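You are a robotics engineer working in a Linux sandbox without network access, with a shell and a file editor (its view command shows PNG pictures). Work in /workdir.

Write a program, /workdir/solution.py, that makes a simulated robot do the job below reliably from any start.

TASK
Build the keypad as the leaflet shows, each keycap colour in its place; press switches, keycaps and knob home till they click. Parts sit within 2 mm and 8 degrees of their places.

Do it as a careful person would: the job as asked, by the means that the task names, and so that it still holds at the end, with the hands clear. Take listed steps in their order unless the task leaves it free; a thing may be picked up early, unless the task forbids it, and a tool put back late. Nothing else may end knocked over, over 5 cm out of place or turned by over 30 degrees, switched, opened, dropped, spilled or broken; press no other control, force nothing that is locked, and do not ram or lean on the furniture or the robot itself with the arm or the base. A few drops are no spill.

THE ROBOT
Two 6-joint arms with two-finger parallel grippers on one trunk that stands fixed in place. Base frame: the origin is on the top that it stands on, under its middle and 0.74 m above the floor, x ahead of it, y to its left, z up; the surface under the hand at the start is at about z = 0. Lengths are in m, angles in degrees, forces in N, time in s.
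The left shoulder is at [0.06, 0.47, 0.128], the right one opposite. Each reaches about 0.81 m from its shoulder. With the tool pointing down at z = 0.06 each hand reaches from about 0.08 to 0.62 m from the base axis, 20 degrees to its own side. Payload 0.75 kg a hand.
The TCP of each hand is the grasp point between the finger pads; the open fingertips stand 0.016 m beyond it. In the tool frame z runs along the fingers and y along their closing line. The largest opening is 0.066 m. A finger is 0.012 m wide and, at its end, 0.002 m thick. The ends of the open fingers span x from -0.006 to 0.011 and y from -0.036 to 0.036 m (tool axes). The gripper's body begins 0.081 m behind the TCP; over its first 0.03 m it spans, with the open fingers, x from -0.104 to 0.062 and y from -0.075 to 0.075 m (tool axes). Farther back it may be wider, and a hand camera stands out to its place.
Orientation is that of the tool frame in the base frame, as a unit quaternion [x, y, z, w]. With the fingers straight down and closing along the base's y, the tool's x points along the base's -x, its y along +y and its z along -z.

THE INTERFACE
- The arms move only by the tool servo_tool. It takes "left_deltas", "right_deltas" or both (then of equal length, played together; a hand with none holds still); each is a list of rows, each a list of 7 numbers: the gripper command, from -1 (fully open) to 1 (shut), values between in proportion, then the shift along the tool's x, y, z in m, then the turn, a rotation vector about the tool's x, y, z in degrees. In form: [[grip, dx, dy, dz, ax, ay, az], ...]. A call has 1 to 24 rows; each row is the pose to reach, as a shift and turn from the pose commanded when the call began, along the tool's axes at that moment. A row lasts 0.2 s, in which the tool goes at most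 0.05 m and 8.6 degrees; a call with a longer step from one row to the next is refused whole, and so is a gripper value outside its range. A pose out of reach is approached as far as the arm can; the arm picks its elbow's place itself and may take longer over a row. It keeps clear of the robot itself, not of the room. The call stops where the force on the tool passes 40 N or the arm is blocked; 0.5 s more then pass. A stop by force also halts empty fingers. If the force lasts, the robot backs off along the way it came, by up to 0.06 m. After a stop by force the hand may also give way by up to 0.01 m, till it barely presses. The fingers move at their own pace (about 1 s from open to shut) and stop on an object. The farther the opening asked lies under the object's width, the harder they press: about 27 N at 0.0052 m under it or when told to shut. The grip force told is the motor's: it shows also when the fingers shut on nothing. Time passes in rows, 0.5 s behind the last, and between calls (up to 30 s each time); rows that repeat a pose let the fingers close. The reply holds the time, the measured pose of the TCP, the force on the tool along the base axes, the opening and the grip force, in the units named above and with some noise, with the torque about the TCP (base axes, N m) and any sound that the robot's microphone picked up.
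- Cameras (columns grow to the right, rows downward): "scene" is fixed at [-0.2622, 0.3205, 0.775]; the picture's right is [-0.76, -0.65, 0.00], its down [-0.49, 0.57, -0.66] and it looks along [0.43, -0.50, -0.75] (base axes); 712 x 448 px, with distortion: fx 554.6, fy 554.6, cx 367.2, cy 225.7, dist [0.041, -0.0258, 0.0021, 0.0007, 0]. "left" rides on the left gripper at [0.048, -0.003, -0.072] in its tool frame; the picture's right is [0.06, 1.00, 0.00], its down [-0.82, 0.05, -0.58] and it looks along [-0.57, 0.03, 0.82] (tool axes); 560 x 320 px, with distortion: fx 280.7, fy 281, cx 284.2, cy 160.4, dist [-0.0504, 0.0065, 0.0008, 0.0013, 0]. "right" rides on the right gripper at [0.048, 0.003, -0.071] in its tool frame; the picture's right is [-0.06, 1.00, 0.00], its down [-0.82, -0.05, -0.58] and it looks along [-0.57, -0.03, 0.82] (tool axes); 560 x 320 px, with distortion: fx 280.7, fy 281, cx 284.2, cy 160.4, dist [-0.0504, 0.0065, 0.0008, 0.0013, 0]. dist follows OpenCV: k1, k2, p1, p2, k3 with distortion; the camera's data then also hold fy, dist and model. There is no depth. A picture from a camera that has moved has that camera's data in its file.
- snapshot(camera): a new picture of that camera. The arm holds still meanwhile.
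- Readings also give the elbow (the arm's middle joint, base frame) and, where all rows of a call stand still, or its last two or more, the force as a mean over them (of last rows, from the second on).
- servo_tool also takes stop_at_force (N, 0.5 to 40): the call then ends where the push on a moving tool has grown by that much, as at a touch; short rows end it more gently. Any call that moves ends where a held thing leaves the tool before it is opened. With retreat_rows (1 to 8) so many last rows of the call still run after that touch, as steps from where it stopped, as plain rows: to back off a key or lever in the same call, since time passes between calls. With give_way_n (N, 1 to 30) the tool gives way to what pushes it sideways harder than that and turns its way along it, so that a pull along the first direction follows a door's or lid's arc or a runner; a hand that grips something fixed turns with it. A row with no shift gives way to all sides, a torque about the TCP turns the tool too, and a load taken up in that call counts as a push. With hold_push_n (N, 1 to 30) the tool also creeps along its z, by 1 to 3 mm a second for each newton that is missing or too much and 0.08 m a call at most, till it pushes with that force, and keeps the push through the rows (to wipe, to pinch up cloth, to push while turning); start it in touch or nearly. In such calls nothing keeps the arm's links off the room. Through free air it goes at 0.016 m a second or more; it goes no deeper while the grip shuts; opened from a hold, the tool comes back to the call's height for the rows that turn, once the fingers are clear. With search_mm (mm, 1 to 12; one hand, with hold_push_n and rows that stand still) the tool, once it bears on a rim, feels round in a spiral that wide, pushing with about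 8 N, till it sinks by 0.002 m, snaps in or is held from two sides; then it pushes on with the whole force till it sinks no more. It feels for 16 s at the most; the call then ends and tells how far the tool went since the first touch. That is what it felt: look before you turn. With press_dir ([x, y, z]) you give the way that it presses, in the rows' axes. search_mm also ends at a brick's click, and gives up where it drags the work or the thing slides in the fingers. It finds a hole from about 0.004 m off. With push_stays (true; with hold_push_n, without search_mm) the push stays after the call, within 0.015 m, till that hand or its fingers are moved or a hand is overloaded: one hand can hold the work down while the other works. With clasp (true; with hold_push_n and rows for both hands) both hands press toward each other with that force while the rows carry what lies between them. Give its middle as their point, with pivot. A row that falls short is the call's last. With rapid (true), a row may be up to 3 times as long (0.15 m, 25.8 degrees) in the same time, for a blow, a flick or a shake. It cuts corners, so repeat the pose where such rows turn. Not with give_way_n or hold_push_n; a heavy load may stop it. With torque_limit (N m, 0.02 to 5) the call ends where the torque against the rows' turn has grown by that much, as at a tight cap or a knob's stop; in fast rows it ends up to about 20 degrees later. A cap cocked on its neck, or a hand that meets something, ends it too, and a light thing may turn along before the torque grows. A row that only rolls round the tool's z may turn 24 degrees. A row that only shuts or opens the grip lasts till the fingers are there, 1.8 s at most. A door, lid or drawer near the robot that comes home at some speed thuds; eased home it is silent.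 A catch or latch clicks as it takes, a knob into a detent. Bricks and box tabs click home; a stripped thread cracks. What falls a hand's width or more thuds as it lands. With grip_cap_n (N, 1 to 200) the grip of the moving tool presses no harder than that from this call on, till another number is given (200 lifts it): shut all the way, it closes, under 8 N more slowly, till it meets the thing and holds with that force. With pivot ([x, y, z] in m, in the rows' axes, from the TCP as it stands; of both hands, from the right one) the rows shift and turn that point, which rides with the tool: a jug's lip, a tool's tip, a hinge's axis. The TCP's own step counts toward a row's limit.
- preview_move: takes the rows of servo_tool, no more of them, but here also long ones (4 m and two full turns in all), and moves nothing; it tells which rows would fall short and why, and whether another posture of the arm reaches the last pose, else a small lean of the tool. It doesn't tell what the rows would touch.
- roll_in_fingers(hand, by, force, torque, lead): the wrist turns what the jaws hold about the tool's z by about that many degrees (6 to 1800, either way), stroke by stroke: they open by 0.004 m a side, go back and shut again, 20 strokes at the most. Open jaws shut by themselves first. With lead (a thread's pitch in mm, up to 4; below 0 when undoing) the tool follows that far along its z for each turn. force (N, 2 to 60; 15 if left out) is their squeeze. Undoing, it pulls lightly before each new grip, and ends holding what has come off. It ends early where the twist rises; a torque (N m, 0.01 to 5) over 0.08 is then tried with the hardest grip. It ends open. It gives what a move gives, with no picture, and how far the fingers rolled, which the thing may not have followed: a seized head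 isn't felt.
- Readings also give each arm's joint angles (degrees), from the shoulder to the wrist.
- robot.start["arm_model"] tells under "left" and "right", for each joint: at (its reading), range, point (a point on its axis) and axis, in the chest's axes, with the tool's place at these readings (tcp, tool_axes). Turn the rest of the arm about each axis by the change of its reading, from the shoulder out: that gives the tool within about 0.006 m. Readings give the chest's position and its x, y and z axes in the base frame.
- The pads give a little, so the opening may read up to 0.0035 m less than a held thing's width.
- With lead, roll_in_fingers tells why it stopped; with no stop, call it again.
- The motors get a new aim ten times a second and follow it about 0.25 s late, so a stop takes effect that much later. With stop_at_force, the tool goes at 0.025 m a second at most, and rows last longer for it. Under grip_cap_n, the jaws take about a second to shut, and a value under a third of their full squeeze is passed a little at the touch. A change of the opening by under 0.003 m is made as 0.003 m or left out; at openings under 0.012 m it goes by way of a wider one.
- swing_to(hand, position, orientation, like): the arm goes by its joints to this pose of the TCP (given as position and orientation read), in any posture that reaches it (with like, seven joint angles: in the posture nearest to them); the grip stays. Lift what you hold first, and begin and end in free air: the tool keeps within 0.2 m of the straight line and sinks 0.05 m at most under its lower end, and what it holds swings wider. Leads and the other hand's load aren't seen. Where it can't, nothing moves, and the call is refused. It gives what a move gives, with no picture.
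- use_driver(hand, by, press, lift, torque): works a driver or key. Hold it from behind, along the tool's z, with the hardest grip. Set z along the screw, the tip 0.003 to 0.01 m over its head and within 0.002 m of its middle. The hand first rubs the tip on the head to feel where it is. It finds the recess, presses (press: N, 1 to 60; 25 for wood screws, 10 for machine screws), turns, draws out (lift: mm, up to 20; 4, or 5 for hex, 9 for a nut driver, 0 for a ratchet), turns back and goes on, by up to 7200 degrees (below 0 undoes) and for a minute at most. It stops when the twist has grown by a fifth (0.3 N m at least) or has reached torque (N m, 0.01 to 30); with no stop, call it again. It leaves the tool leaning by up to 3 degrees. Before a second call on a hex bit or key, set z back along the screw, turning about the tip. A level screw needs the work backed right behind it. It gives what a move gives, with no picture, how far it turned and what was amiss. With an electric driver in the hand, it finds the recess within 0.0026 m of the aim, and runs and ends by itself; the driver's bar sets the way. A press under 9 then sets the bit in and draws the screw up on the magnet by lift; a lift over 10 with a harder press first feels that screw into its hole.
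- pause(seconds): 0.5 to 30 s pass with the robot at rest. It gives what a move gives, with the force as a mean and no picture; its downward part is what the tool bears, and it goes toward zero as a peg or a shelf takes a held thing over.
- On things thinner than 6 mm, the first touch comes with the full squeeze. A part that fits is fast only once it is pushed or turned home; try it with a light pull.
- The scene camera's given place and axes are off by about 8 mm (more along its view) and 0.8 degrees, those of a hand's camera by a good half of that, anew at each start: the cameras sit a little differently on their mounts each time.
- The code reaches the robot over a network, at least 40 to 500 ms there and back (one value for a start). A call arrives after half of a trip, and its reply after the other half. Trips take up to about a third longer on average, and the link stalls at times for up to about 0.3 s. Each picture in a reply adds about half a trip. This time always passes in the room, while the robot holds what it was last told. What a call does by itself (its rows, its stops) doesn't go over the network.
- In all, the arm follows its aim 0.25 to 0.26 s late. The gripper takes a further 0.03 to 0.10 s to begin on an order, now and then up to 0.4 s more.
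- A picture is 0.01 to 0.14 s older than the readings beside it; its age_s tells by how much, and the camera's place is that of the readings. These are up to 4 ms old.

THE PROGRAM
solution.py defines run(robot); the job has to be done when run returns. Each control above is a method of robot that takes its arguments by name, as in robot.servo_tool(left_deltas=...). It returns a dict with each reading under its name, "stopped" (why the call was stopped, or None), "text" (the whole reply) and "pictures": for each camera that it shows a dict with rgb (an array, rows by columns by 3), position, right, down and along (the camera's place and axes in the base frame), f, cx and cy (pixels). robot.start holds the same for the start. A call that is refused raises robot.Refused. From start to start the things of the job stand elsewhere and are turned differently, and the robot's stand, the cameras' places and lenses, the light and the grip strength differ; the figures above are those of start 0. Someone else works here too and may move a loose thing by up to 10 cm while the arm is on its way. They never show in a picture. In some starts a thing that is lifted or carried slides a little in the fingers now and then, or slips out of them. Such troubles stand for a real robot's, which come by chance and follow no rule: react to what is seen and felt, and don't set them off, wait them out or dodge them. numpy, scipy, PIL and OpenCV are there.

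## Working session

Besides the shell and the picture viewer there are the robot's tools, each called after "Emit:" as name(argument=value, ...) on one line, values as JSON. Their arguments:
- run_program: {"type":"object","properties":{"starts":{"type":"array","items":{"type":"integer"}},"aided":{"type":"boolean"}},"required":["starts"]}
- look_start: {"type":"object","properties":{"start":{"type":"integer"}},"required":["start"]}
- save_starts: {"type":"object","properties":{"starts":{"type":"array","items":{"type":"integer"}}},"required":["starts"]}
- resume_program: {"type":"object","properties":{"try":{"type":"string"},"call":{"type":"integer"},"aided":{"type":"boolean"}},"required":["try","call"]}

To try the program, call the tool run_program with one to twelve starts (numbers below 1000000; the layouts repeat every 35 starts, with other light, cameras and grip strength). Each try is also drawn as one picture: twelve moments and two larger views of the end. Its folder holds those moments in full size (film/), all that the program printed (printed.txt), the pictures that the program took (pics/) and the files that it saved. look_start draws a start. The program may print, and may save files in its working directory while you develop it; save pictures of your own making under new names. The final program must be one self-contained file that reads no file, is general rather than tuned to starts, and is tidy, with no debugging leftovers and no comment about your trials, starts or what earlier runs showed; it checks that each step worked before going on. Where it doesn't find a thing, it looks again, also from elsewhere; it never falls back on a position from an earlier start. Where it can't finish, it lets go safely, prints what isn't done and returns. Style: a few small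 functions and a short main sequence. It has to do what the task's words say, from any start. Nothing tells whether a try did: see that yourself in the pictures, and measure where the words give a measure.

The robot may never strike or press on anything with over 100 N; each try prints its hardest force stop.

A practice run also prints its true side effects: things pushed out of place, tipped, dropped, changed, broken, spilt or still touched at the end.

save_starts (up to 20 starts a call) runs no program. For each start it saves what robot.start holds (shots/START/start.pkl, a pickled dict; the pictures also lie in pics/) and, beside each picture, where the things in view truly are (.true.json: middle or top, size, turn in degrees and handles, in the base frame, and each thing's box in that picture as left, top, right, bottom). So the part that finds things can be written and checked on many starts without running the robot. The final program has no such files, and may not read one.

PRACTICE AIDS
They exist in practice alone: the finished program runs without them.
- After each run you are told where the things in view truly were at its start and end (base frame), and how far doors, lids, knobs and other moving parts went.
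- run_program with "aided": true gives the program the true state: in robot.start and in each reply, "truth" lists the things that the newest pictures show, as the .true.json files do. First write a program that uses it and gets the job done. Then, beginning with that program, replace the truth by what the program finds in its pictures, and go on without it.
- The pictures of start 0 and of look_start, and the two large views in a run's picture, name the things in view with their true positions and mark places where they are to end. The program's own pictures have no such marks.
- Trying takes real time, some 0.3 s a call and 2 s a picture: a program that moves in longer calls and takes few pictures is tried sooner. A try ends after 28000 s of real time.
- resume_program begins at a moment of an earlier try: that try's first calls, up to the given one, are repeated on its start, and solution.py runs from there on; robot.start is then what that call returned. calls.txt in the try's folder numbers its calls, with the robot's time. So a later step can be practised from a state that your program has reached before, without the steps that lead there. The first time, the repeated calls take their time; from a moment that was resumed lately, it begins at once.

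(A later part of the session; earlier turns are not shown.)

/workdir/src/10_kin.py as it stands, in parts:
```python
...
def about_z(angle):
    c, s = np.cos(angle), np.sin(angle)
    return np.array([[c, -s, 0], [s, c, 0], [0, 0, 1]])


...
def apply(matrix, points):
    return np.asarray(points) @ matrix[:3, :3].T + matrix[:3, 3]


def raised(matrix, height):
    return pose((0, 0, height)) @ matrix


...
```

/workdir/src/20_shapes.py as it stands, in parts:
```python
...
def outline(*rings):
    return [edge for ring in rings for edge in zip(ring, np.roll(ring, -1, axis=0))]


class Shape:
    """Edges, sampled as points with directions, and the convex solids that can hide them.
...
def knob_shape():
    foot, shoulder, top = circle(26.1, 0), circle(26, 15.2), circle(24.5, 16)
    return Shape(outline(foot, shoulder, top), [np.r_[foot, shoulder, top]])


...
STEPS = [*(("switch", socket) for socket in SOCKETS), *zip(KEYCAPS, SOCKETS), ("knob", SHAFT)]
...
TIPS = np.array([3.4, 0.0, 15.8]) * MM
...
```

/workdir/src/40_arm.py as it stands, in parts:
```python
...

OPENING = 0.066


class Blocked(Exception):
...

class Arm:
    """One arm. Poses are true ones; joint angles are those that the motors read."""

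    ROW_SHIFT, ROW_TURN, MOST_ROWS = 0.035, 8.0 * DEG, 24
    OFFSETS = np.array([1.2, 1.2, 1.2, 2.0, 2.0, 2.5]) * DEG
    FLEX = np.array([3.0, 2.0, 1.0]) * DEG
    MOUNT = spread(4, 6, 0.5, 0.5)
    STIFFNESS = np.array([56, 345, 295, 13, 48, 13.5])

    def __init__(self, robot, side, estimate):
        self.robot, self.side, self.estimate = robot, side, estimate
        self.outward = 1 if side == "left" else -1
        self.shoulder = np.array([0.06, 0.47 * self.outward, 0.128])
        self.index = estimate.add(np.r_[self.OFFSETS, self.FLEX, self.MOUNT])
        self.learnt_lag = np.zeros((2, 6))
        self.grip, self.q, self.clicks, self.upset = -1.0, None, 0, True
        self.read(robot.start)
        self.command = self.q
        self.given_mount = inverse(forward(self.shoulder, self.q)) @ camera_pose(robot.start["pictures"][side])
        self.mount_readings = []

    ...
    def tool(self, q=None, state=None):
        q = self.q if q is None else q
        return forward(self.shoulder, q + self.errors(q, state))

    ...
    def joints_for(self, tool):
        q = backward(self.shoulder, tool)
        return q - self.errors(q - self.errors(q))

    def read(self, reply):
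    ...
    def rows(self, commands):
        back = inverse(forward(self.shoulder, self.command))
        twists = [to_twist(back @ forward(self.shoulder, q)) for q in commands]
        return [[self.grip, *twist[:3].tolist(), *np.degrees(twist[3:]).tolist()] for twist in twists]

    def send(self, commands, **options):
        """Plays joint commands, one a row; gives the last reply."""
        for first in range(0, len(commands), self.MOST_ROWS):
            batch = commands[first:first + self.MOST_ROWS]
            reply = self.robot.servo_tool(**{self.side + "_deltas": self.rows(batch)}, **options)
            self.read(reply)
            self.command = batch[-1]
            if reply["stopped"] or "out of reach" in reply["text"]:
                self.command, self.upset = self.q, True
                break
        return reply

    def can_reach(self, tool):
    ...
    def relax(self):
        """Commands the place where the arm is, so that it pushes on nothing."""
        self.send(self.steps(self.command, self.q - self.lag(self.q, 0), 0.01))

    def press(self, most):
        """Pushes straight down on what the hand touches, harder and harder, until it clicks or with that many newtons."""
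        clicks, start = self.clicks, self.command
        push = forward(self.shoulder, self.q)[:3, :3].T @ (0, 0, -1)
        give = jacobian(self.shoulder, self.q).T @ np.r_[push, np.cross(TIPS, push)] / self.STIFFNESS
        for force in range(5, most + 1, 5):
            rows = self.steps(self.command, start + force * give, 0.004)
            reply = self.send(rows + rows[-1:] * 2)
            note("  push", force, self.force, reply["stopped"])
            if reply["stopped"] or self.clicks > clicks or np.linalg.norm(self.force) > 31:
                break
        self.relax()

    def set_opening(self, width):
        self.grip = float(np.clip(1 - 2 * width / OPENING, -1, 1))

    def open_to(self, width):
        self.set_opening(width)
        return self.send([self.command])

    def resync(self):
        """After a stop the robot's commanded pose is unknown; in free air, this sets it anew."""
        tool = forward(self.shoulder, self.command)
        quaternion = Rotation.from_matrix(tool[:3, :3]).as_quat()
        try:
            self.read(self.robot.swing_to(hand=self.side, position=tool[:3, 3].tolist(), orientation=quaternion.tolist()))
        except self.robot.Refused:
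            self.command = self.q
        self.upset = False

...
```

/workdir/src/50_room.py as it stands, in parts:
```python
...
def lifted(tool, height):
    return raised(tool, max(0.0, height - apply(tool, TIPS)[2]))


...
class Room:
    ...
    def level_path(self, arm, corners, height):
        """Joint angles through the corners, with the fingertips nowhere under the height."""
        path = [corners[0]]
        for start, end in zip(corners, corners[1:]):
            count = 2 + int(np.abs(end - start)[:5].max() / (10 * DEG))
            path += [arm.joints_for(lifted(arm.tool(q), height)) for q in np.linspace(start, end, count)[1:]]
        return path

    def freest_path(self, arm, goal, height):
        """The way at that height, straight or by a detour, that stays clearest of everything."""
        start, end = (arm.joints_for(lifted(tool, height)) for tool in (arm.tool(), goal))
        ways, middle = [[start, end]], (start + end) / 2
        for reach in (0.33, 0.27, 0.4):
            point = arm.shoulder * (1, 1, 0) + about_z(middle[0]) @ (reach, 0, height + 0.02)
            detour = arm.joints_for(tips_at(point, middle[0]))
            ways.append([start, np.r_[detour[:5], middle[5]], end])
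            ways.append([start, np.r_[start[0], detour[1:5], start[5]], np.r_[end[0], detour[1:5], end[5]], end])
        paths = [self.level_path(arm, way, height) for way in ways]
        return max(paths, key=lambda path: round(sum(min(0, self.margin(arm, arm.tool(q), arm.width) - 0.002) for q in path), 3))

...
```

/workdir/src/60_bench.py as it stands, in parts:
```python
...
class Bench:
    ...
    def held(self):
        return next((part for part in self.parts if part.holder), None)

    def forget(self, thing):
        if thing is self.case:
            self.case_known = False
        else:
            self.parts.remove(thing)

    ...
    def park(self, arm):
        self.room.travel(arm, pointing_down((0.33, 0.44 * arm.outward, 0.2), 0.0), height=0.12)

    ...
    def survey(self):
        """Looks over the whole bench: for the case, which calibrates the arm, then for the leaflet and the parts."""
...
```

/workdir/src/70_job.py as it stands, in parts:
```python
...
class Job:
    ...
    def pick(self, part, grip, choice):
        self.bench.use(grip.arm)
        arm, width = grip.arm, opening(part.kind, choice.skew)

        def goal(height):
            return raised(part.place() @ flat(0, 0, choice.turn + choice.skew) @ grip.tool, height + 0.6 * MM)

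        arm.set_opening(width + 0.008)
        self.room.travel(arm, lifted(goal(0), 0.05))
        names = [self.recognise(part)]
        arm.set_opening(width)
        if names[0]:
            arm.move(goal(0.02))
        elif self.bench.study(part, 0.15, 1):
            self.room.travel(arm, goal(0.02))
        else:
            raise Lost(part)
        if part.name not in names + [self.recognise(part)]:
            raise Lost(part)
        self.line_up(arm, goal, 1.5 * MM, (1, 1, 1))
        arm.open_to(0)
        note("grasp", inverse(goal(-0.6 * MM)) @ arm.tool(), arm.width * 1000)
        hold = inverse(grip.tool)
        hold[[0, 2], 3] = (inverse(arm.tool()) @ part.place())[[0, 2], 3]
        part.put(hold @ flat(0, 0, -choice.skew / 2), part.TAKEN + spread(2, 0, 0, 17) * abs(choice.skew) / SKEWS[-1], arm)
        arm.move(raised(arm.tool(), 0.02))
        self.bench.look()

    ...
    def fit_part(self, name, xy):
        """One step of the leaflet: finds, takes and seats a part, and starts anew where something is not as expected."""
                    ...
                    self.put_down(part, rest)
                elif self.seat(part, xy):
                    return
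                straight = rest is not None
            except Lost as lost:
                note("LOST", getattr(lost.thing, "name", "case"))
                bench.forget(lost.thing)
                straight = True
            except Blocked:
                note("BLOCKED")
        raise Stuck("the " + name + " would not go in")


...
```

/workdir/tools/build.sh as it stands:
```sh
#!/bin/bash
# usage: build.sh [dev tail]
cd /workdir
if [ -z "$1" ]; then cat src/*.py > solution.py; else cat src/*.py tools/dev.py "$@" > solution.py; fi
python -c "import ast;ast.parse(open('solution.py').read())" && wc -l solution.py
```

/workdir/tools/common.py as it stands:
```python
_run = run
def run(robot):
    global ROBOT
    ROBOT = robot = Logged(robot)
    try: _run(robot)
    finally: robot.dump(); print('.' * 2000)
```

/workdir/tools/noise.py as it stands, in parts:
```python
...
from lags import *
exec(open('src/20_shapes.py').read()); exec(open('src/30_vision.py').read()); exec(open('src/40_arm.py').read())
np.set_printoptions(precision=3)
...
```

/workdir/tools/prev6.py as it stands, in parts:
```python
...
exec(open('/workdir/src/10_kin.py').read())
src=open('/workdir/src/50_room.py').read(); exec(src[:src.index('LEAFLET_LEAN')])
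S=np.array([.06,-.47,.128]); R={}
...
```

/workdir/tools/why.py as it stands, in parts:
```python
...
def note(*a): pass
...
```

View /workdir/out/m.png

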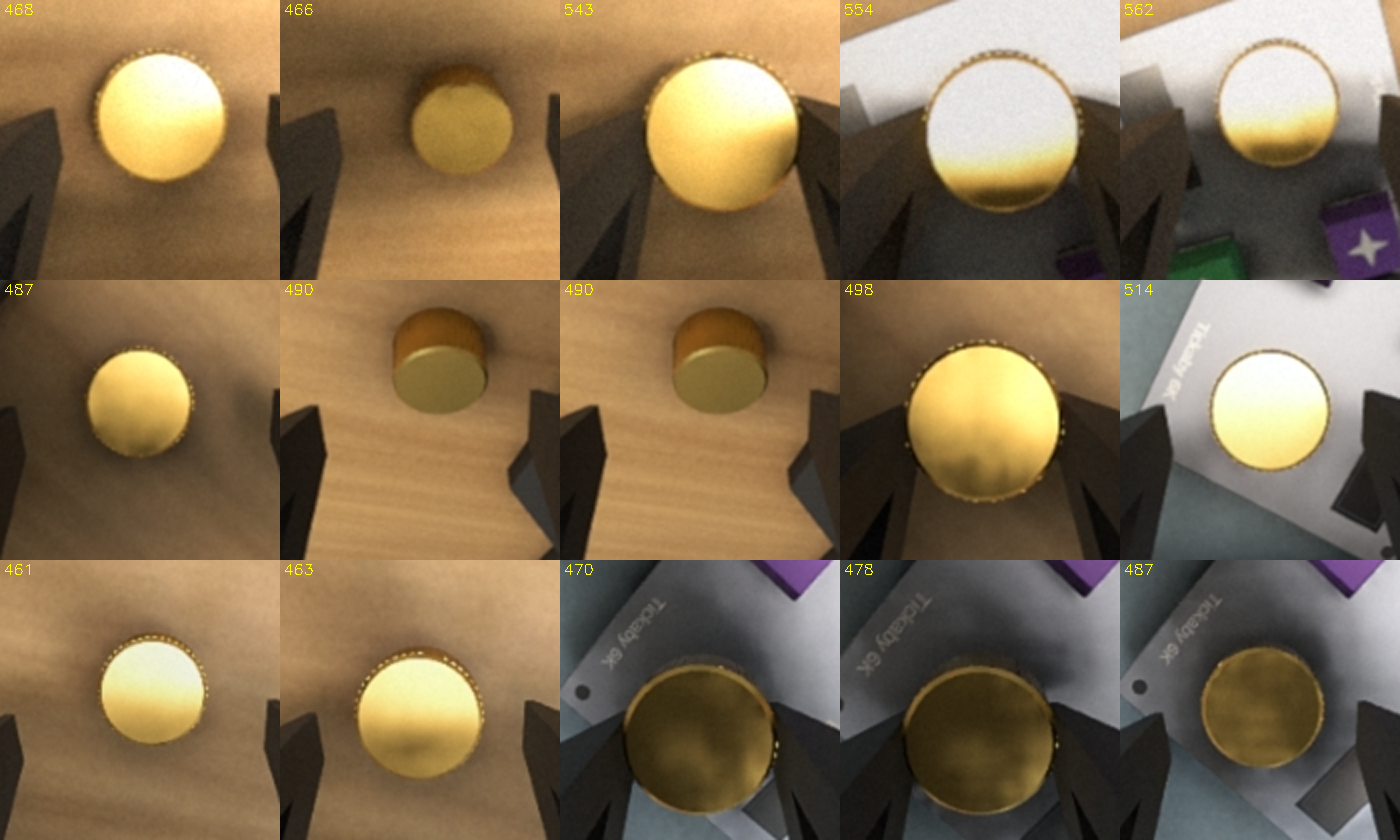

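```bash
cd /workdir && python - <<'E'
import re
def sub(f,a,b,n=1):
    s=open(f).read(); assert a in s,(f,a); open(f,'w').write(s.replace(a,b) if n==0 else s.replace(a,b,n))
sub('src/20_shapes.py',"return Shape(outline(foot, shoulder, top), [np.r_[foot, shoulder, top]])","return Shape(outline(foot, shoulder), [np.r_[foot, shoulder, top]], outline(top))")
f='src/40_arm.py'
sub(f,"OPENING = 0.066\n","OPENING = 0.066\nGENTLE, FIRM = 6, 200\n")
sub(f,'''class Arm:''','''class Slipped(Exception):
    """The part in the hand has left the fingers."""


class Arm:''')
sub(f,"self.grip, self.q, self.clicks, self.upset = -1.0, None, 0, True","self.grip, self.squeeze, self.q, self.clicks, self.upset = -1.0, FIRM, None, 0, True")
sub(f,"self.rows(batch)}, **options)","self.rows(batch)}, grip_cap_n=self.squeeze, **options)")
sub(f,'''                self.command, self.upset = self.q, True
                break''','''                self.command, self.upset = self.q, True
                if "left the tool" in reply["text"]:
                    raise Slipped()
                break''')
sub(f,"        clicks, start = self.clicks, self.command\n","        clicks, start, self.squeeze = self.clicks, self.command, FIRM\n")
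sub(f,'''                break
        self.relax()
''','''                break
        self.relax()
        self.squeeze = GENTLE
''')
sub(f,'''    def resync(self):''','''    def shut(self):
        """Closes the fingers gently, as a hard squeeze can shoot a small part out of them."""
        self.grip, self.squeeze = 1.0, GENTLE
        for _ in range(3):
            before = self.width
            if self.send([self.command])[self.side + "_finger_force"] > GENTLE / 2 or before - self.width < 0.3 * MM:
                break

    def resync(self):''')
f='src/70_job.py'
sub(f,'''        arm.open_to(0)
        note("grasp"''','''        arm.shut()
        note("grasp"''')
sub(f,'''            except Blocked:''','''            except Slipped:
                note("SLIPPED", bench.held() and bench.held().name, bench.arm.tool())
                self.last_seen = bench.arm.tool()[:2, 3]
                if bench.held():
                    bench.forget(bench.held())
            except Blocked:''')
f='src/50_room.py'
sub(f,'''            path += [arm.joints_for(lifted(arm.tool(q), height)) for q in np.linspace(start, end, count)[1:]]''',
'''            levels = np.linspace(*(max(height, apply(arm.tool(q), TIPS)[2]) for q in (start, end)), count)
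            tools = [arm.tool(q) for q in np.linspace(start, end, count)]
            path += [arm.joints_for(raised(tool, level - apply(tool, TIPS)[2])) for tool, level in zip(tools[1:], levels[1:])]''')
sub(f,"about_z(middle[0]) @ (reach, 0, height + 0.02)","about_z(middle[0]) @ (reach, 0, height)")
E
cat > tools/skip.py <<'E'
def run(robot):
    job, missing = Job(robot), []
    job.bench.survey()
    for name, xy in STEPS:
        if xy in missing: continue
        try: job.fit_part(name, xy)
        except Stuck as reason:
            note("STUCK", reason); missing.append(xy)
            if job.bench.held(): break
    job.bench.park(job.bench.arm)
E
tools/build.sh tools/skip.py tools/common.py
```

```text
1496 solution.py
```

Emit:
run_program(starts=[0,5,6,8,9,12,13,14])

```text
start 0: the program ran to its end; ended at 1769 s after 932 calls; force stops 0; side effects: none; picture: runs/023_start0/film.png
truly, at the start (base frame, m): keypad case middle [0.204, 0.176, 0.016], turned -168.0 degrees; key switch middle [0.192, -0.215, 0.008], turned -46.0 degrees; red keycap middle [0.264, -0.404, 0.005], turned 129.0 degrees; key switch middle [0.106, -0.096, 0.008], turned -104.0 degrees; yellow keycap middle [0.029, -0.323, 0.005], turned -45.0 degrees; key switch middle [0.236, 0.025, 0.008], turned 14.0 degrees; green keycap middle [0.107, -0.322, 0.005], turned -168.0 degrees; key switch middle [0.263, -0.258, 0.008], turned 113.0 degrees; blue keycap middle [0.187, -0.147, 0.005], turned -125.0 degrees; key switch middle [0.193, -0.094, 0.008], turned -43.0 degrees; white keycap middle [0.336, -0.213, 0.005], turned 56.0 degrees; key switch middle [0.252, -0.072, 0.008], turned -30.0 degrees; purple keycap middle [0.232, -0.114, 0.005], turned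 154.0 degrees; volume knob middle [0.221, -0.353, 0.008], turned 14.0 degrees; keypad leaflet middle [0.504, -0.097, 0.133], turned -87.0 degrees; brass thumb nut middle [0.345, 0.27, 0.007], turned -90.0 degrees
truly, at the end (base frame, m): keypad case middle [0.203, 0.176, 0.016], turned -168.0 degrees; key switch middle [0.22, 0.2, 0.021], turned -78.0 degrees; red keycap middle [0.253, 0.166, 0.03], turned 101.0 degrees; key switch middle [0.195, 0.194, 0.021], turned 102.0 degrees; yellow keycap middle [0.228, 0.16, 0.03], turned 101.0 degrees; key switch middle [0.253, 0.166, 0.021], turned 12.0 degrees; green keycap middle [0.204, 0.155, 0.03], turned -169.0 degrees; key switch middle [0.244, 0.205, 0.021], turned 12.0 degrees; blue keycap middle [0.244, 0.205, 0.03], turned -169.0 degrees; key switch middle [0.204, 0.155, 0.021], turned -79.0 degrees; white keycap middle [0.22, 0.2, 0.03], turned 11.0 degrees; key switch middle [0.228, 0.16, 0.021], turned -168.0 degrees; purple keycap middle [0.195, 0.194, 0.03], turned 101.0 degrees; volume knob middle [0.16, 0.177, 0.029], turned -122.0 degrees; gold cover plate middle [0.323, 0.51, 0.014], turned -88.0 degrees; cover rest middle [0.323, 0.51, 0.006], turned -90.0 degrees
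2.8 case 0.87 184 [-0.05  1.21  0.28]
 915 1732.8 pressed 0 [ 2.12  1.04 23.97]
 919 1738.6 case 0.92 245 [ 0.28 -0.28 -0.08]
 919 1738.6 gap 1.00 [-0.39 -0.13  1.47 -0.49 -0.78  0.04]
 922 1746.7 line [0.33 0.29 0.07]
 924 1751.4   push 5 [0.5 1.7 9.4] None
 925 1753.5   push 10 [ 1.4 11.4 15.9] None
 926 1755.5 tapped 1 [ 1.6   1.38 -0.59] rpy [-1.38 -0.52 -1.5 ]
 930 1759.6 case 0.94 166 [ 0.22  0.09 -0.29]
 930 1759.6 gap 1.00 [-0.46  0.03  0.87 -0.07 -0.88  0.01]
 930 1759.6 SEATED knob 1
.............................................................................................................................................................................................................................................................................................................................................................................................................................................................................................................................................................................................................................................................................................................................................................................................................................................................................................................................................................................................................................................................................................................................................................................................................................................................................................................................................................................................................................................................................................................................................................................................................................................................................................................................................................................................................................................................................................................................................................................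...................................................................................................

start 5: the program ran to its end; ended at 900 s after 504 calls; force stops 0; side effects: none; picture: runs/023_start5/film.png
truly, at the start (base frame, m): keypad case middle [0.25, -0.167, 0.016], turned 83.0 degrees; key switch middle [0.329, 0.013, 0.008], turned 25.0 degrees; red keycap middle [0.128, -0.349, 0.005], turned 148.0 degrees; key switch middle [0.158, -0.079, 0.008], turned -89.0 degrees; yellow keycap middle [0.333, -0.216, 0.005], turned 8.0 degrees; key switch middle [0.142, 0.059, 0.008], turned 22.0 degrees; green keycap middle [0.276, -0.326, 0.005], turned -9.0 degrees; key switch middle [0.429, -0.012, 0.008], turned -11.0 degrees; blue keycap middle [0.423, -0.27, 0.005], turned -100.0 degrees; key switch middle [0.353, -0.037, 0.008], turned -152.0 degrees; white keycap middle [0.333, -0.286, 0.005], turned -78.0 degrees; key switch middle [0.237, -0.067, 0.008], turned -178.0 degrees; purple keycap middle [0.204, -0.266, 0.005], turned -153.0 degrees; volume knob middle [0.367, -0.413, 0.008], turned 144.0 degrees; clock leaflet middle [0.567, 0.51, 0.133], turned -90.0 degrees; gold cover plate middle [0.373, 0.51, 0.014], turned -88.0 degrees
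truly, at the end (base frame, m): keypad case middle [0.249, -0.168, 0.016], turned 83.0 degrees; red keycap middle [0.224, -0.212, 0.03], turned 173.0 degrees; yellow keycap middle [0.227, -0.187, 0.03], turned 83.0 degrees; green keycap middle [0.23, -0.162, 0.03], turned 83.0 degrees; blue keycap middle [0.263, -0.217, 0.03], turned -97.0 degrees; white keycap middle [0.267, -0.192, 0.03], turned -6.0 degrees; purple keycap middle [0.27, -0.167, 0.03], turned -97.0 degrees; volume knob middle [0.264, -0.128, 0.029], turned -171.0 degrees; gold cover plate middle [0.373, 0.51, 0.014], turned -88.0 degrees; cover rest middle [0.373, 0.51, 0.006], turned -90.0 degrees; clock base middle [0.253, 0.51, 0.024], turned -90.0 degrees; black sleeve middle [0.338, 0.335, 0.01], turned 90.0 degrees; round buzzer middle [0.283, 0.335, 0.006], turned -90.0 degrees; brass thumb nut middle [0.395, 0.33, 0.007], turned -90.0 degrees; controller chip middle [0.223, 0.335, 0.004], turned -85.0 degrees; black sleeve middle [0.338, 0.28, 0.01], turned 90.0 degrees
  0.12]
 487  864.4 gap 0.98 [-0.53 -0.09  1.45 -0.07 -0.6  -0.  ]
 490  873.1 line [0.91 0.71 0.54]
 492  877.0 line [-0.98 -0.6   0.5 ]
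 494  880.8 line [-0.11 -0.41 -0.32]
 496  885.1   push 5 [ 1.1  0.9 13.5] None
 497  886.7   push 10 [-2.4 -1.8 16.4] None
 498  888.5   push 15 [ 2.   5.3 21.1] None
 499  890.2 tapped 1 [0.99 0.3  0.48] rpy [ 0.26 -0.11 -0.27]
 503  894.8 case 0.86 139 [-0.36 -0.49  0.12]
 503  894.8 gap 0.56 [-0.48 -0.01 -0.15  0.1  -0.89  0.01]
 503  894.8 SEATED knob 1
................................................................................................................................................................................................................................................................................................................................................................................................................................................................................................................................................................................................................................................................................................................................................................................................................................................................................................................................................................................................................................................................................................................................................................................................................................................................................................................................................................................................................................................................................................................................................................................................................................................................................................................................................................................................................................................................................................................................................................................................................................................................................

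start 6: the program ran to its end; ended at 1243 s after 738 calls; force stops 0; side effects: none; picture: runs/023_start6/film.png
truly, at the start (base frame, m): keypad case middle [0.374, 0.036, 0.016], turned 178.0 degrees; key switch middle [0.175, -0.205, 0.008], turned -177.0 degrees; red keycap middle [0.333, -0.422, 0.005], turned 144.0 degrees; key switch middle [0.216, -0.094, 0.008], turned -8.0 degrees; yellow keycap middle [0.33, -0.236, 0.005], turned -22.0 degrees; key switch middle [0.261, -0.127, 0.008], turned 159.0 degrees; green keycap middle [0.291, -0.337, 0.005], turned -22.0 degrees; key switch middle [0.323, -0.046, 0.008], turned -23.0 degrees; blue keycap middle [0.218, -0.487, 0.005], turned 40.0 degrees; key switch middle [0.345, -0.101, 0.008], turned -102.0 degrees; white keycap middle [0.351, -0.332, 0.005], turned 140.0 degrees; key switch middle [0.188, -0.059, 0.008], turned 42.0 degrees; purple keycap middle [0.094, -0.278, 0.005], turned -178.0 degrees; volume knob middle [0.292, -0.174, 0.008], turned -109.0 degrees; blue timer module middle [0.333, 0.21, 0.006], turned -82.0 degrees; keypad leaflet middle [0.577, -0.251, 0.133], turned -94.0 degrees
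truly, at the end (base frame, m): keypad case middle [0.369, 0.03, 0.016], turned 179.0 degrees; key switch middle [0.366, 0.05, 0.021], turned -91.0 degrees; red keycap middle [0.415, 0.009, 0.03], turned -91.0 degrees; key switch middle [0.415, 0.009, 0.021], turned 179.0 degrees; yellow keycap middle [0.39, 0.01, 0.03], turned 89.0 degrees; key switch middle [0.391, 0.05, 0.021], turned -91.0 degrees; green keycap middle [0.365, 0.01, 0.03], turned 89.0 degrees; key switch middle [0.39, 0.01, 0.021], turned 89.0 degrees; blue keycap middle [0.416, 0.049, 0.03], turned 179.0 degrees; key switch middle [0.416, 0.049, 0.021], turned 89.0 degrees; white keycap middle [0.391, 0.05, 0.03], turned -92.0 degrees; key switch middle [0.365, 0.01, 0.021], turned 179.0 degrees; purple keycap middle [0.366, 0.05, 0.03], turned -2.0 degrees; volume knob middle [0.327, 0.041, 0.029], turned 52.0 degrees; blue timer module middle [0.333, 0.21, 0.006], turned -82.0 degrees; keypad leaflet middle [0.577, -0.251, 0.133], turned -94.0 degrees
 case 0.86 185 [ 2.47  2.69 -0.13]
 721 1211.0 pressed 0 [-0.47  0.21 21.78]
 725 1215.8 case 0.83 199 [-0.27  0.12 -0.09]
 725 1215.8 gap 0.61 [-0.5  -0.15 -0.16 -0.13 -0.26 -0.01]
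 728 1222.7 line [-0.56 -0.05  1.14]
 730 1226.7   push 5 [ 3.3  7.9 14.6] None
 731 1228.1   push 10 [ 1.8  2.5 15.1] None
 732 1229.6 tapped 1 [-0.1  -0.05  0.11] rpy [0.53 0.13 0.17]
 736 1233.4 case 0.82 238 [ 0.17 -0.21 -0.01]
 736 1233.4 gap 0.66 [-0.73 -0.15 -0.04 -0.1  -0.64  0.01]
 736 1233.4 SEATED knob 1
................................................................................................................................................................................................................................................................................................................................................................................................................................................................................................................................................................................................................................................................................................................................................................................................................................................................................................................................................................................................................................................................................................................................................................................................................................................................................................................................................................................................................................................................................................................................................................................................................................................................................................................................................................................................................................................................................................................................................................................................................................................................................

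start 8: the program ran to its end; ended at 836 s after 561 calls; force stops 0; side effects: none; picture: runs/023_start8/film.png
truly, at the start (base frame, m): keypad case middle [0.27, -0.119, 0.016], turned 11.0 degrees; key switch middle [0.405, -0.135, 0.008], turned 125.0 degrees; red keycap middle [0.146, -0.15, 0.005], turned -146.0 degrees; key switch middle [0.41, -0.077, 0.008], turned 125.0 degrees; yellow keycap middle [0.311, -0.44, 0.005], turned 119.0 degrees; key switch middle [0.382, -0.015, 0.008], turned -92.0 degrees; green keycap middle [0.405, -0.374, 0.005], turned 47.0 degrees; key switch middle [0.368, -0.054, 0.008], turned -8.0 degrees; blue keycap middle [0.179, -0.529, 0.005], turned -14.0 degrees; key switch middle [0.35, -0.253, 0.008], turned 85.0 degrees; white keycap middle [0.309, -0.275, 0.005], turned -77.0 degrees; key switch middle [0.29, 0.033, 0.008], turned -118.0 degrees; purple keycap middle [0.111, -0.103, 0.005], turned 31.0 degrees; volume knob middle [0.21, -0.241, 0.008], turned -31.0 degrees; clock leaflet middle [0.567, 0.46, 0.133], turned -90.0 degrees; gold cover plate middle [0.373, 0.46, 0.014], turned -88.0 degrees
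truly, at the end (base frame, m): keypad case middle [0.27, -0.12, 0.016], turned 11.0 degrees; key switch middle [0.228, -0.148, 0.021], turned 101.0 degrees; red keycap middle [0.221, -0.109, 0.03], turned -169.0 degrees; key switch middle [0.27, -0.099, 0.021], turned 11.0 degrees; yellow keycap middle [0.245, -0.104, 0.03], turned 101.0 degrees; key switch middle [0.277, -0.138, 0.021], turned -169.0 degrees; green keycap middle [0.27, -0.099, 0.03], turned 11.0 degrees; key switch middle [0.245, -0.104, 0.021], turned -79.0 degrees; blue keycap middle [0.179, -0.529, 0.005], turned -14.0 degrees; key switch middle [0.221, -0.109, 0.021], turned -169.0 degrees; white keycap middle [0.253, -0.143, 0.03], turned -79.0 degrees; key switch middle [0.253, -0.143, 0.021], turned -169.0 degrees; purple keycap middle [0.277, -0.138, 0.03], turned 11.0 degrees; volume knob middle [0.313, -0.121, 0.029], turned -68.0 degrees; gold cover plate middle [0.373, 0.46, 0.014], turned -88.0 degrees; cover rest middle [0.373, 0.46, 0.006], turned -90.0 degrees
9.86] rpy [ 0.15 -3.93  0.08] 24.90
 546  812.1 case 0.76 149 [0.12 0.26 0.11]
 546  812.1 pressed 0 [-0.86  0.41 21.43]
 550  816.5 case 0.78 193 [-0.02  0.11 -0.08]
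 550  816.5 gap 0.72 [-0.49 -0.21  1.03  0.45 -0.91  0.  ]
 553  823.2 line [0.3  0.41 1.51]
 555  827.0   push 5 [ 3.6  5.  16.9] None
 556  828.0 tapped 1 [-1.22  0.02  0.46] rpy [ 0.02 -0.45  0.06]
 560  831.6 case 0.86 163 [ 0.2   0.09 -0.1 ]
 560  831.6 gap 0.71 [-0.71 -0.25 -0.17  0.22 -0.61 -0.  ]
 560  831.6 SEATED knob 1
................................................................................................................................................................................................................................................................................................................................................................................................................................................................................................................................................................................................................................................................................................................................................................................................................................................................................................................................................................................................................................................................................................................................................................................................................................................................................................................................................................................................................................................................................................................................................................................................................................................................................................................................................................................................................................................................................................................................................................................................................................................................................

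start 9: the program ran to its end; ended at 753 s after 540 calls; force stops 0; side effects: none; picture: runs/023_start9/film.png
truly, at the start (base frame, m): keypad case middle [0.172, -0.239, 0.016], turned 81.0 degrees; key switch middle [0.439, 0.054, 0.008], turned -95.0 degrees; red keycap middle [0.295, -0.304, 0.005], turned -165.0 degrees; key switch middle [0.067, 0.113, 0.008], turned -126.0 degrees; yellow keycap middle [0.331, -0.275, 0.005], turned 0.0 degrees; key switch middle [0.197, -0.076, 0.008], turned 41.0 degrees; green keycap middle [0.312, -0.383, 0.005], turned 29.0 degrees; key switch middle [0.279, -0.203, 0.008], turned -158.0 degrees; blue keycap middle [0.399, -0.281, 0.005], turned -135.0 degrees; key switch middle [0.243, 0.026, 0.008], turned -18.0 degrees; white keycap middle [0.215, -0.438, 0.005], turned 62.0 degrees; key switch middle [0.362, -0.082, 0.008], turned 57.0 degrees; purple keycap middle [0.325, -0.232, 0.005], turned -172.0 degrees; volume knob middle [0.288, -0.119, 0.008], turned -14.0 degrees; blue timer module middle [0.283, 0.26, 0.006], turned -82.0 degrees; keypad leaflet middle [0.571, -0.154, 0.133], turned -89.0 degrees
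truly, at the end (base frame, m): keypad case middle [0.172, -0.24, 0.016], turned 80.0 degrees; key switch middle [0.184, -0.289, 0.021], turned 80.0 degrees; red keycap middle [0.144, -0.282, 0.03], turned -100.0 degrees; key switch middle [0.188, -0.264, 0.021], turned -10.0 degrees; yellow keycap middle [0.148, -0.257, 0.03], turned 80.0 degrees; green keycap middle [0.153, -0.233, 0.03], turned 81.0 degrees; key switch middle [0.153, -0.233, 0.021], turned -100.0 degrees; blue keycap middle [0.184, -0.289, 0.03], turned -100.0 degrees; key switch middle [0.148, -0.257, 0.021], turned -10.0 degrees; white keycap middle [0.188, -0.264, 0.03], turned 170.0 degrees; key switch middle [0.192, -0.239, 0.021], turned 80.0 degrees; purple keycap middle [0.192, -0.239, 0.03], turned -100.0 degrees; volume knob middle [0.189, -0.2, 0.029], turned 4.0 degrees; gold cover plate middle [0.373, 0.51, 0.014], turned -88.0 degrees; black sleeve middle [0.338, 0.335, 0.01], turned 90.0 degrees; round buzzer middle [0.283, 0.335, 0.006], turned -90.0 degrees
4] rpy [-0.   -0.64  0.  ] 24.40
 525  730.9 case 0.83 135 [-1.24  0.04  0.16]
 525  730.9 pressed 0 [-0.56 -0.62 21.85]
 529  735.1 case 0.74 121 [ 0.01 -0.17  0.1 ]
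 529  735.1 gap 0.68 [-0.5  -0.13  1.29  0.33 -0.84 -0.01]
 532  741.2 line [0.3  0.7  0.74]
 534  744.7   push 5 [ 0.9  2.8 21.8] None
 535  745.7 tapped 1 [-0.23  0.07  0.25] rpy [-0.04 -0.36  0.04]
 539  749.0 case 0.84 125 [ 0.01 -0.13  0.03]
 539  749.0 gap 0.64 [-0.52  0.01  0.12 -0.25 -1.   -0.03]
 539  749.0 SEATED knob 1
................................................................................................................................................................................................................................................................................................................................................................................................................................................................................................................................................................................................................................................................................................................................................................................................................................................................................................................................................................................................................................................................................................................................................................................................................................................................................................................................................................................................................................................................................................................................................................................................................................................................................................................................................................................................................................................................................................................................................................................................................................................................................

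start 12: the program ran to its end; ended at 727 s after 458 calls; force stops 0; side effects: none; picture: runs/023_start12/film.png
truly, at the start (base frame, m): keypad case middle [0.404, -0.307, 0.016], turned 102.0 degrees; key switch middle [0.249, -0.22, 0.008], turned 45.0 degrees; red keycap middle [0.294, -0.482, 0.005], turned -144.0 degrees; key switch middle [0.303, -0.189, 0.008], turned 77.0 degrees; yellow keycap middle [0.379, -0.086, 0.005], turned 126.0 degrees; key switch middle [0.301, 0.086, 0.008], turned 127.0 degrees; green keycap middle [0.251, -0.486, 0.005], turned 119.0 degrees; key switch middle [0.439, 0.089, 0.008], turned 50.0 degrees; blue keycap middle [0.278, -0.35, 0.005], turned -14.0 degrees; key switch middle [0.294, 0.132, 0.008], turned -172.0 degrees; white keycap middle [0.16, -0.108, 0.005], turned -40.0 degrees; key switch middle [0.287, -0.097, 0.008], turned 86.0 degrees; purple keycap middle [0.355, -0.189, 0.005], turned -174.0 degrees; volume knob middle [0.178, -0.277, 0.008], turned -80.0 degrees; gold cover plate middle [0.423, 0.46, 0.014], turned -88.0 degrees; cover rest middle [0.423, 0.46, 0.006], turned -90.0 degrees
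truly, at the end (base frame, m): keypad case middle [0.404, -0.307, 0.016], turned 102.0 degrees; key switch middle [0.422, -0.299, 0.021], turned 101.0 degrees; red keycap middle [0.393, -0.356, 0.03], turned -78.0 degrees; key switch middle [0.393, -0.356, 0.021], turned 12.0 degrees; yellow keycap middle [0.388, -0.332, 0.03], turned -168.0 degrees; green keycap middle [0.383, -0.307, 0.03], turned -168.0 degrees; key switch middle [0.427, -0.324, 0.021], turned 102.0 degrees; blue keycap middle [0.432, -0.348, 0.03], turned 12.0 degrees; key switch middle [0.383, -0.307, 0.021], turned 12.0 degrees; white keycap middle [0.427, -0.324, 0.03], turned -169.0 degrees; key switch middle [0.388, -0.332, 0.021], turned 102.0 degrees; purple keycap middle [0.422, -0.299, 0.03], turned -78.0 degrees; volume knob middle [0.405, -0.264, 0.029], turned -84.0 degrees; gold cover plate middle [0.423, 0.46, 0.014], turned -88.0 degrees; cover rest middle [0.423, 0.46, 0.006], turned -90.0 degrees; black sleeve middle [0.388, 0.285, 0.01], turned 90.0 degrees
.5   push 10 [3.2 0.2 9.8] None
 448  712.2   push 15 [ 6.9  2.1 16.8] None
 449  713.7   push 20 [ 3.8  1.4 16.8] None
 450  715.2   push 25 [ 6.4  0.7 21.1] None
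 451  716.7   push 30 [ 8.8  1.7 21.2] None
 453  718.2 hold 0.92 [ 0.36 -0.1  -0.6 ] rpy [-0.14 -0.41 -0.01] 24.70
 453  718.2 case 0.69 179 [-0.18 -0.08 -0.11]
 453  718.2 pressed 1 [-0.68 -0.51 20.95]
 457  722.5 case 0.80 220 [ 0.28 -0.05  0.47]
 457  722.5 gap 0.83 [-0.51  0.01  0.21  0.12 -1.08 -0.01]
 457  722.5 SEATED knob 1
................................................................................................................................................................................................................................................................................................................................................................................................................................................................................................................................................................................................................................................................................................................................................................................................................................................................................................................................................................................................................................................................................................................................................................................................................................................................................................................................................................................................................................................................................................................................................................................................................................................................................................................................................................................................................................................................................................................................................................................................................................................................................

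start 13: the program ran to its end; ended at 1966 s after 1127 calls; force stops 16, the hardest at 47 N; side effects: none; picture: runs/023_start13/film.png
truly, at the start (base frame, m): keypad case middle [0.215, -0.334, 0.016], turned -36.0 degrees; key switch middle [0.105, -0.045, 0.008], turned -143.0 degrees; red keycap middle [0.412, -0.25, 0.005], turned 19.0 degrees; key switch middle [0.374, -0.209, 0.008], turned 0.0 degrees; yellow keycap middle [0.24, -0.14, 0.005], turned -131.0 degrees; key switch middle [0.265, -0.03, 0.008], turned -113.0 degrees; green keycap middle [0.319, -0.425, 0.005], turned -142.0 degrees; key switch middle [0.331, 0.163, 0.008], turned 81.0 degrees; blue keycap middle [0.208, -0.047, 0.005], turned 135.0 degrees; key switch middle [0.241, 0.073, 0.008], turned 177.0 degrees; white keycap middle [0.321, -0.145, 0.005], turned 76.0 degrees; key switch middle [0.3, 0.026, 0.008], turned -75.0 degrees; purple keycap middle [0.364, -0.103, 0.005], turned 108.0 degrees; volume knob middle [0.312, -0.075, 0.008], turned -34.0 degrees; clock leaflet middle [0.567, 0.51, 0.133], turned -90.0 degrees; gold cover plate middle [0.373, 0.51, 0.014], turned -88.0 degrees
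truly, at the end (base frame, m): keypad case middle [0.215, -0.334, 0.016], turned -35.0 degrees; red keycap middle [0.188, -0.291, 0.03], turned 55.0 degrees; yellow keycap middle [0.209, -0.306, 0.03], turned -35.0 degrees; green keycap middle [0.229, -0.32, 0.03], turned 145.0 degrees; blue keycap middle [0.177, -0.312, 0.026], turned -125.0 degrees; white keycap middle [0.186, -0.339, 0.03], turned 55.0 degrees; key switch middle [0.166, -0.326, 0.024], turned 52.0 degrees; purple keycap middle [0.207, -0.353, 0.03], turned 55.0 degrees; volume knob middle [0.246, -0.365, 0.036], turned -54.0 degrees; gold cover plate middle [0.373, 0.51, 0.014], turned -88.0 degrees; cover rest middle [0.373, 0.51, 0.006], turned -90.0 degrees; brass thumb nut middle [0.395, 0.33, 0.007], turned -90.0 degrees; black sleeve middle [0.338, 0.28, 0.01], turned 90.0 degrees; brass thumb nut middle [0.395, 0.27, 0.007], turned -90.0 degrees; blue timer module middle [0.283, 0.26, 0.006], turned -82.0 degrees; clock leaflet middle [0.567, 0.51, 0.133], turned -90.0 degrees
 23.7] None
1048 1785.5   push 25 [ 8.4  4.8 20. ] None
1049 1786.9   push 30 [10.1  4.6 19.6] None
1050 1788.3   push 35 [11.1  3.  22.4] None
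1052 1789.7 SLID None [0. 0. 0.] rpy [0. 0. 0.]
1052 1789.7 hold None [0. 0. 0.] rpy [0. 0. 0.] 24.40
1052 1789.7 case 0.75 211 [-0.04 -0.19 -0.05]
1052 1789.7 pressed 0 [-1.    1.03 25.96]
1056 1795.1 case 0.76 262 [0.3  0.6  0.01]
1056 1795.1 gap 0.19 [-0.43  0.   -0.16  0.11 -0.86  0.01]
1056 1795.1 LOST knob
1126 1961.5 STUCK the knob was not found
................................................................................................................................................................................................................................................................................................................................................................................................................................................................................................................................................................................................................................................................................................................................................................................................................................................................................................................................................................................................................................................................................................................................................................................................................................................................................................................................................................................................................................................................................................................................................................................................................................................................................................................................................................................................................................................................................................................................................................................................................................................................................

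start 14: the program ran to its end; ended at 895 s after 577 calls; force stops 0; side effects: none; picture: runs/023_start14/film.png
truly, at the start (base frame, m): keypad case middle [0.203, -0.093, 0.016], turned -88.0 degrees; key switch middle [0.255, 0.032, 0.008], turned -76.0 degrees; red keycap middle [0.345, -0.154, 0.005], turned 176.0 degrees; key switch middle [0.297, -0.235, 0.008], turned 56.0 degrees; yellow keycap middle [0.293, -0.013, 0.005], turned -123.0 degrees; key switch middle [0.176, 0.091, 0.008], turned 127.0 degrees; green keycap middle [0.269, -0.403, 0.005], turned -165.0 degrees; key switch middle [0.245, -0.269, 0.008], turned 5.0 degrees; blue keycap middle [0.188, -0.244, 0.005], turned 49.0 degrees; key switch middle [0.1, 0.039, 0.008], turned -134.0 degrees; white keycap middle [0.325, -0.088, 0.005], turned -134.0 degrees; key switch middle [0.085, -0.052, 0.008], turned 55.0 degrees; purple keycap middle [0.089, -0.106, 0.005], turned 157.0 degrees; volume knob middle [0.164, -0.311, 0.008], turned 5.0 degrees; clock leaflet middle [0.517, 0.51, 0.133], turned -90.0 degrees; gold cover plate middle [0.323, 0.51, 0.014], turned -88.0 degrees
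truly, at the end (base frame, m): keypad case middle [0.204, -0.093, 0.016], turned -88.0 degrees; red keycap middle [0.222, -0.047, 0.03], turned -178.0 degrees; key switch middle [0.224, -0.097, 0.021], turned 92.0 degrees; yellow keycap middle [0.223, -0.072, 0.03], turned -88.0 degrees; key switch middle [0.182, -0.048, 0.021], turned -178.0 degrees; green keycap middle [0.224, -0.097, 0.03], turned -88.0 degrees; key switch middle [0.222, -0.047, 0.021], turned 2.0 degrees; blue keycap middle [0.182, -0.048, 0.03], turned 92.0 degrees; key switch middle [0.184, -0.098, 0.021], turned -88.0 degrees; white keycap middle [0.183, -0.073, 0.03], turned -88.0 degrees; key switch middle [0.183, -0.073, 0.021], turned 2.0 degrees; purple keycap middle [0.184, -0.098, 0.031], turned 93.0 degrees; volume knob middle [0.195, -0.136, 0.029], turned 6.0 degrees; gold cover plate middle [0.323, 0.51, 0.014], turned -88.0 degrees; cover rest middle [0.323, 0.51, 0.006], turned -90.0 degrees; clock leaflet middle [0.517, 0.51, 0.133], turned -90.0 degrees
ush 25 [ 4.2  8.3 33.5] None
 560  867.1 tapped 0 [-0.15 -0.28  0.11] rpy [-0.02 -0.69  0.19]
 564  870.8 case 0.85 321 [-0.08  0.1   0.14]
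 564  870.8 gap 0.87 [-0.18 -0.34  2.2   0.29 -0.05  0.02]
 567  877.9 line [0.1  0.83 0.75]
 569  881.7   push 5 [ 0.9  2.4 19.9] None
 570  883.0   push 10 [-1.6 -2.9 20.7] None
 571  884.3   push 15 [-1.4 -1.2 23.1] None
 572  885.5   push 20 [ 1.5  2.1 32. ] None
 573  886.8 tapped 0 [ 0.36 -0.06  0.07] rpy [ 0.01 -0.11 -0.49]
 576  890.5 SEATED knob 1
................................................................................................................................................................................................................................................................................................................................................................................................................................................................................................................................................................................................................................................................................................................................................................................................................................................................................................................................................................................................................................................................................................................................................................................................................................................................................................................................................................................................................................................................................................................................................................................................................................................................................................................................................................................................................................................................................................................................................................................................................................................................................
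```

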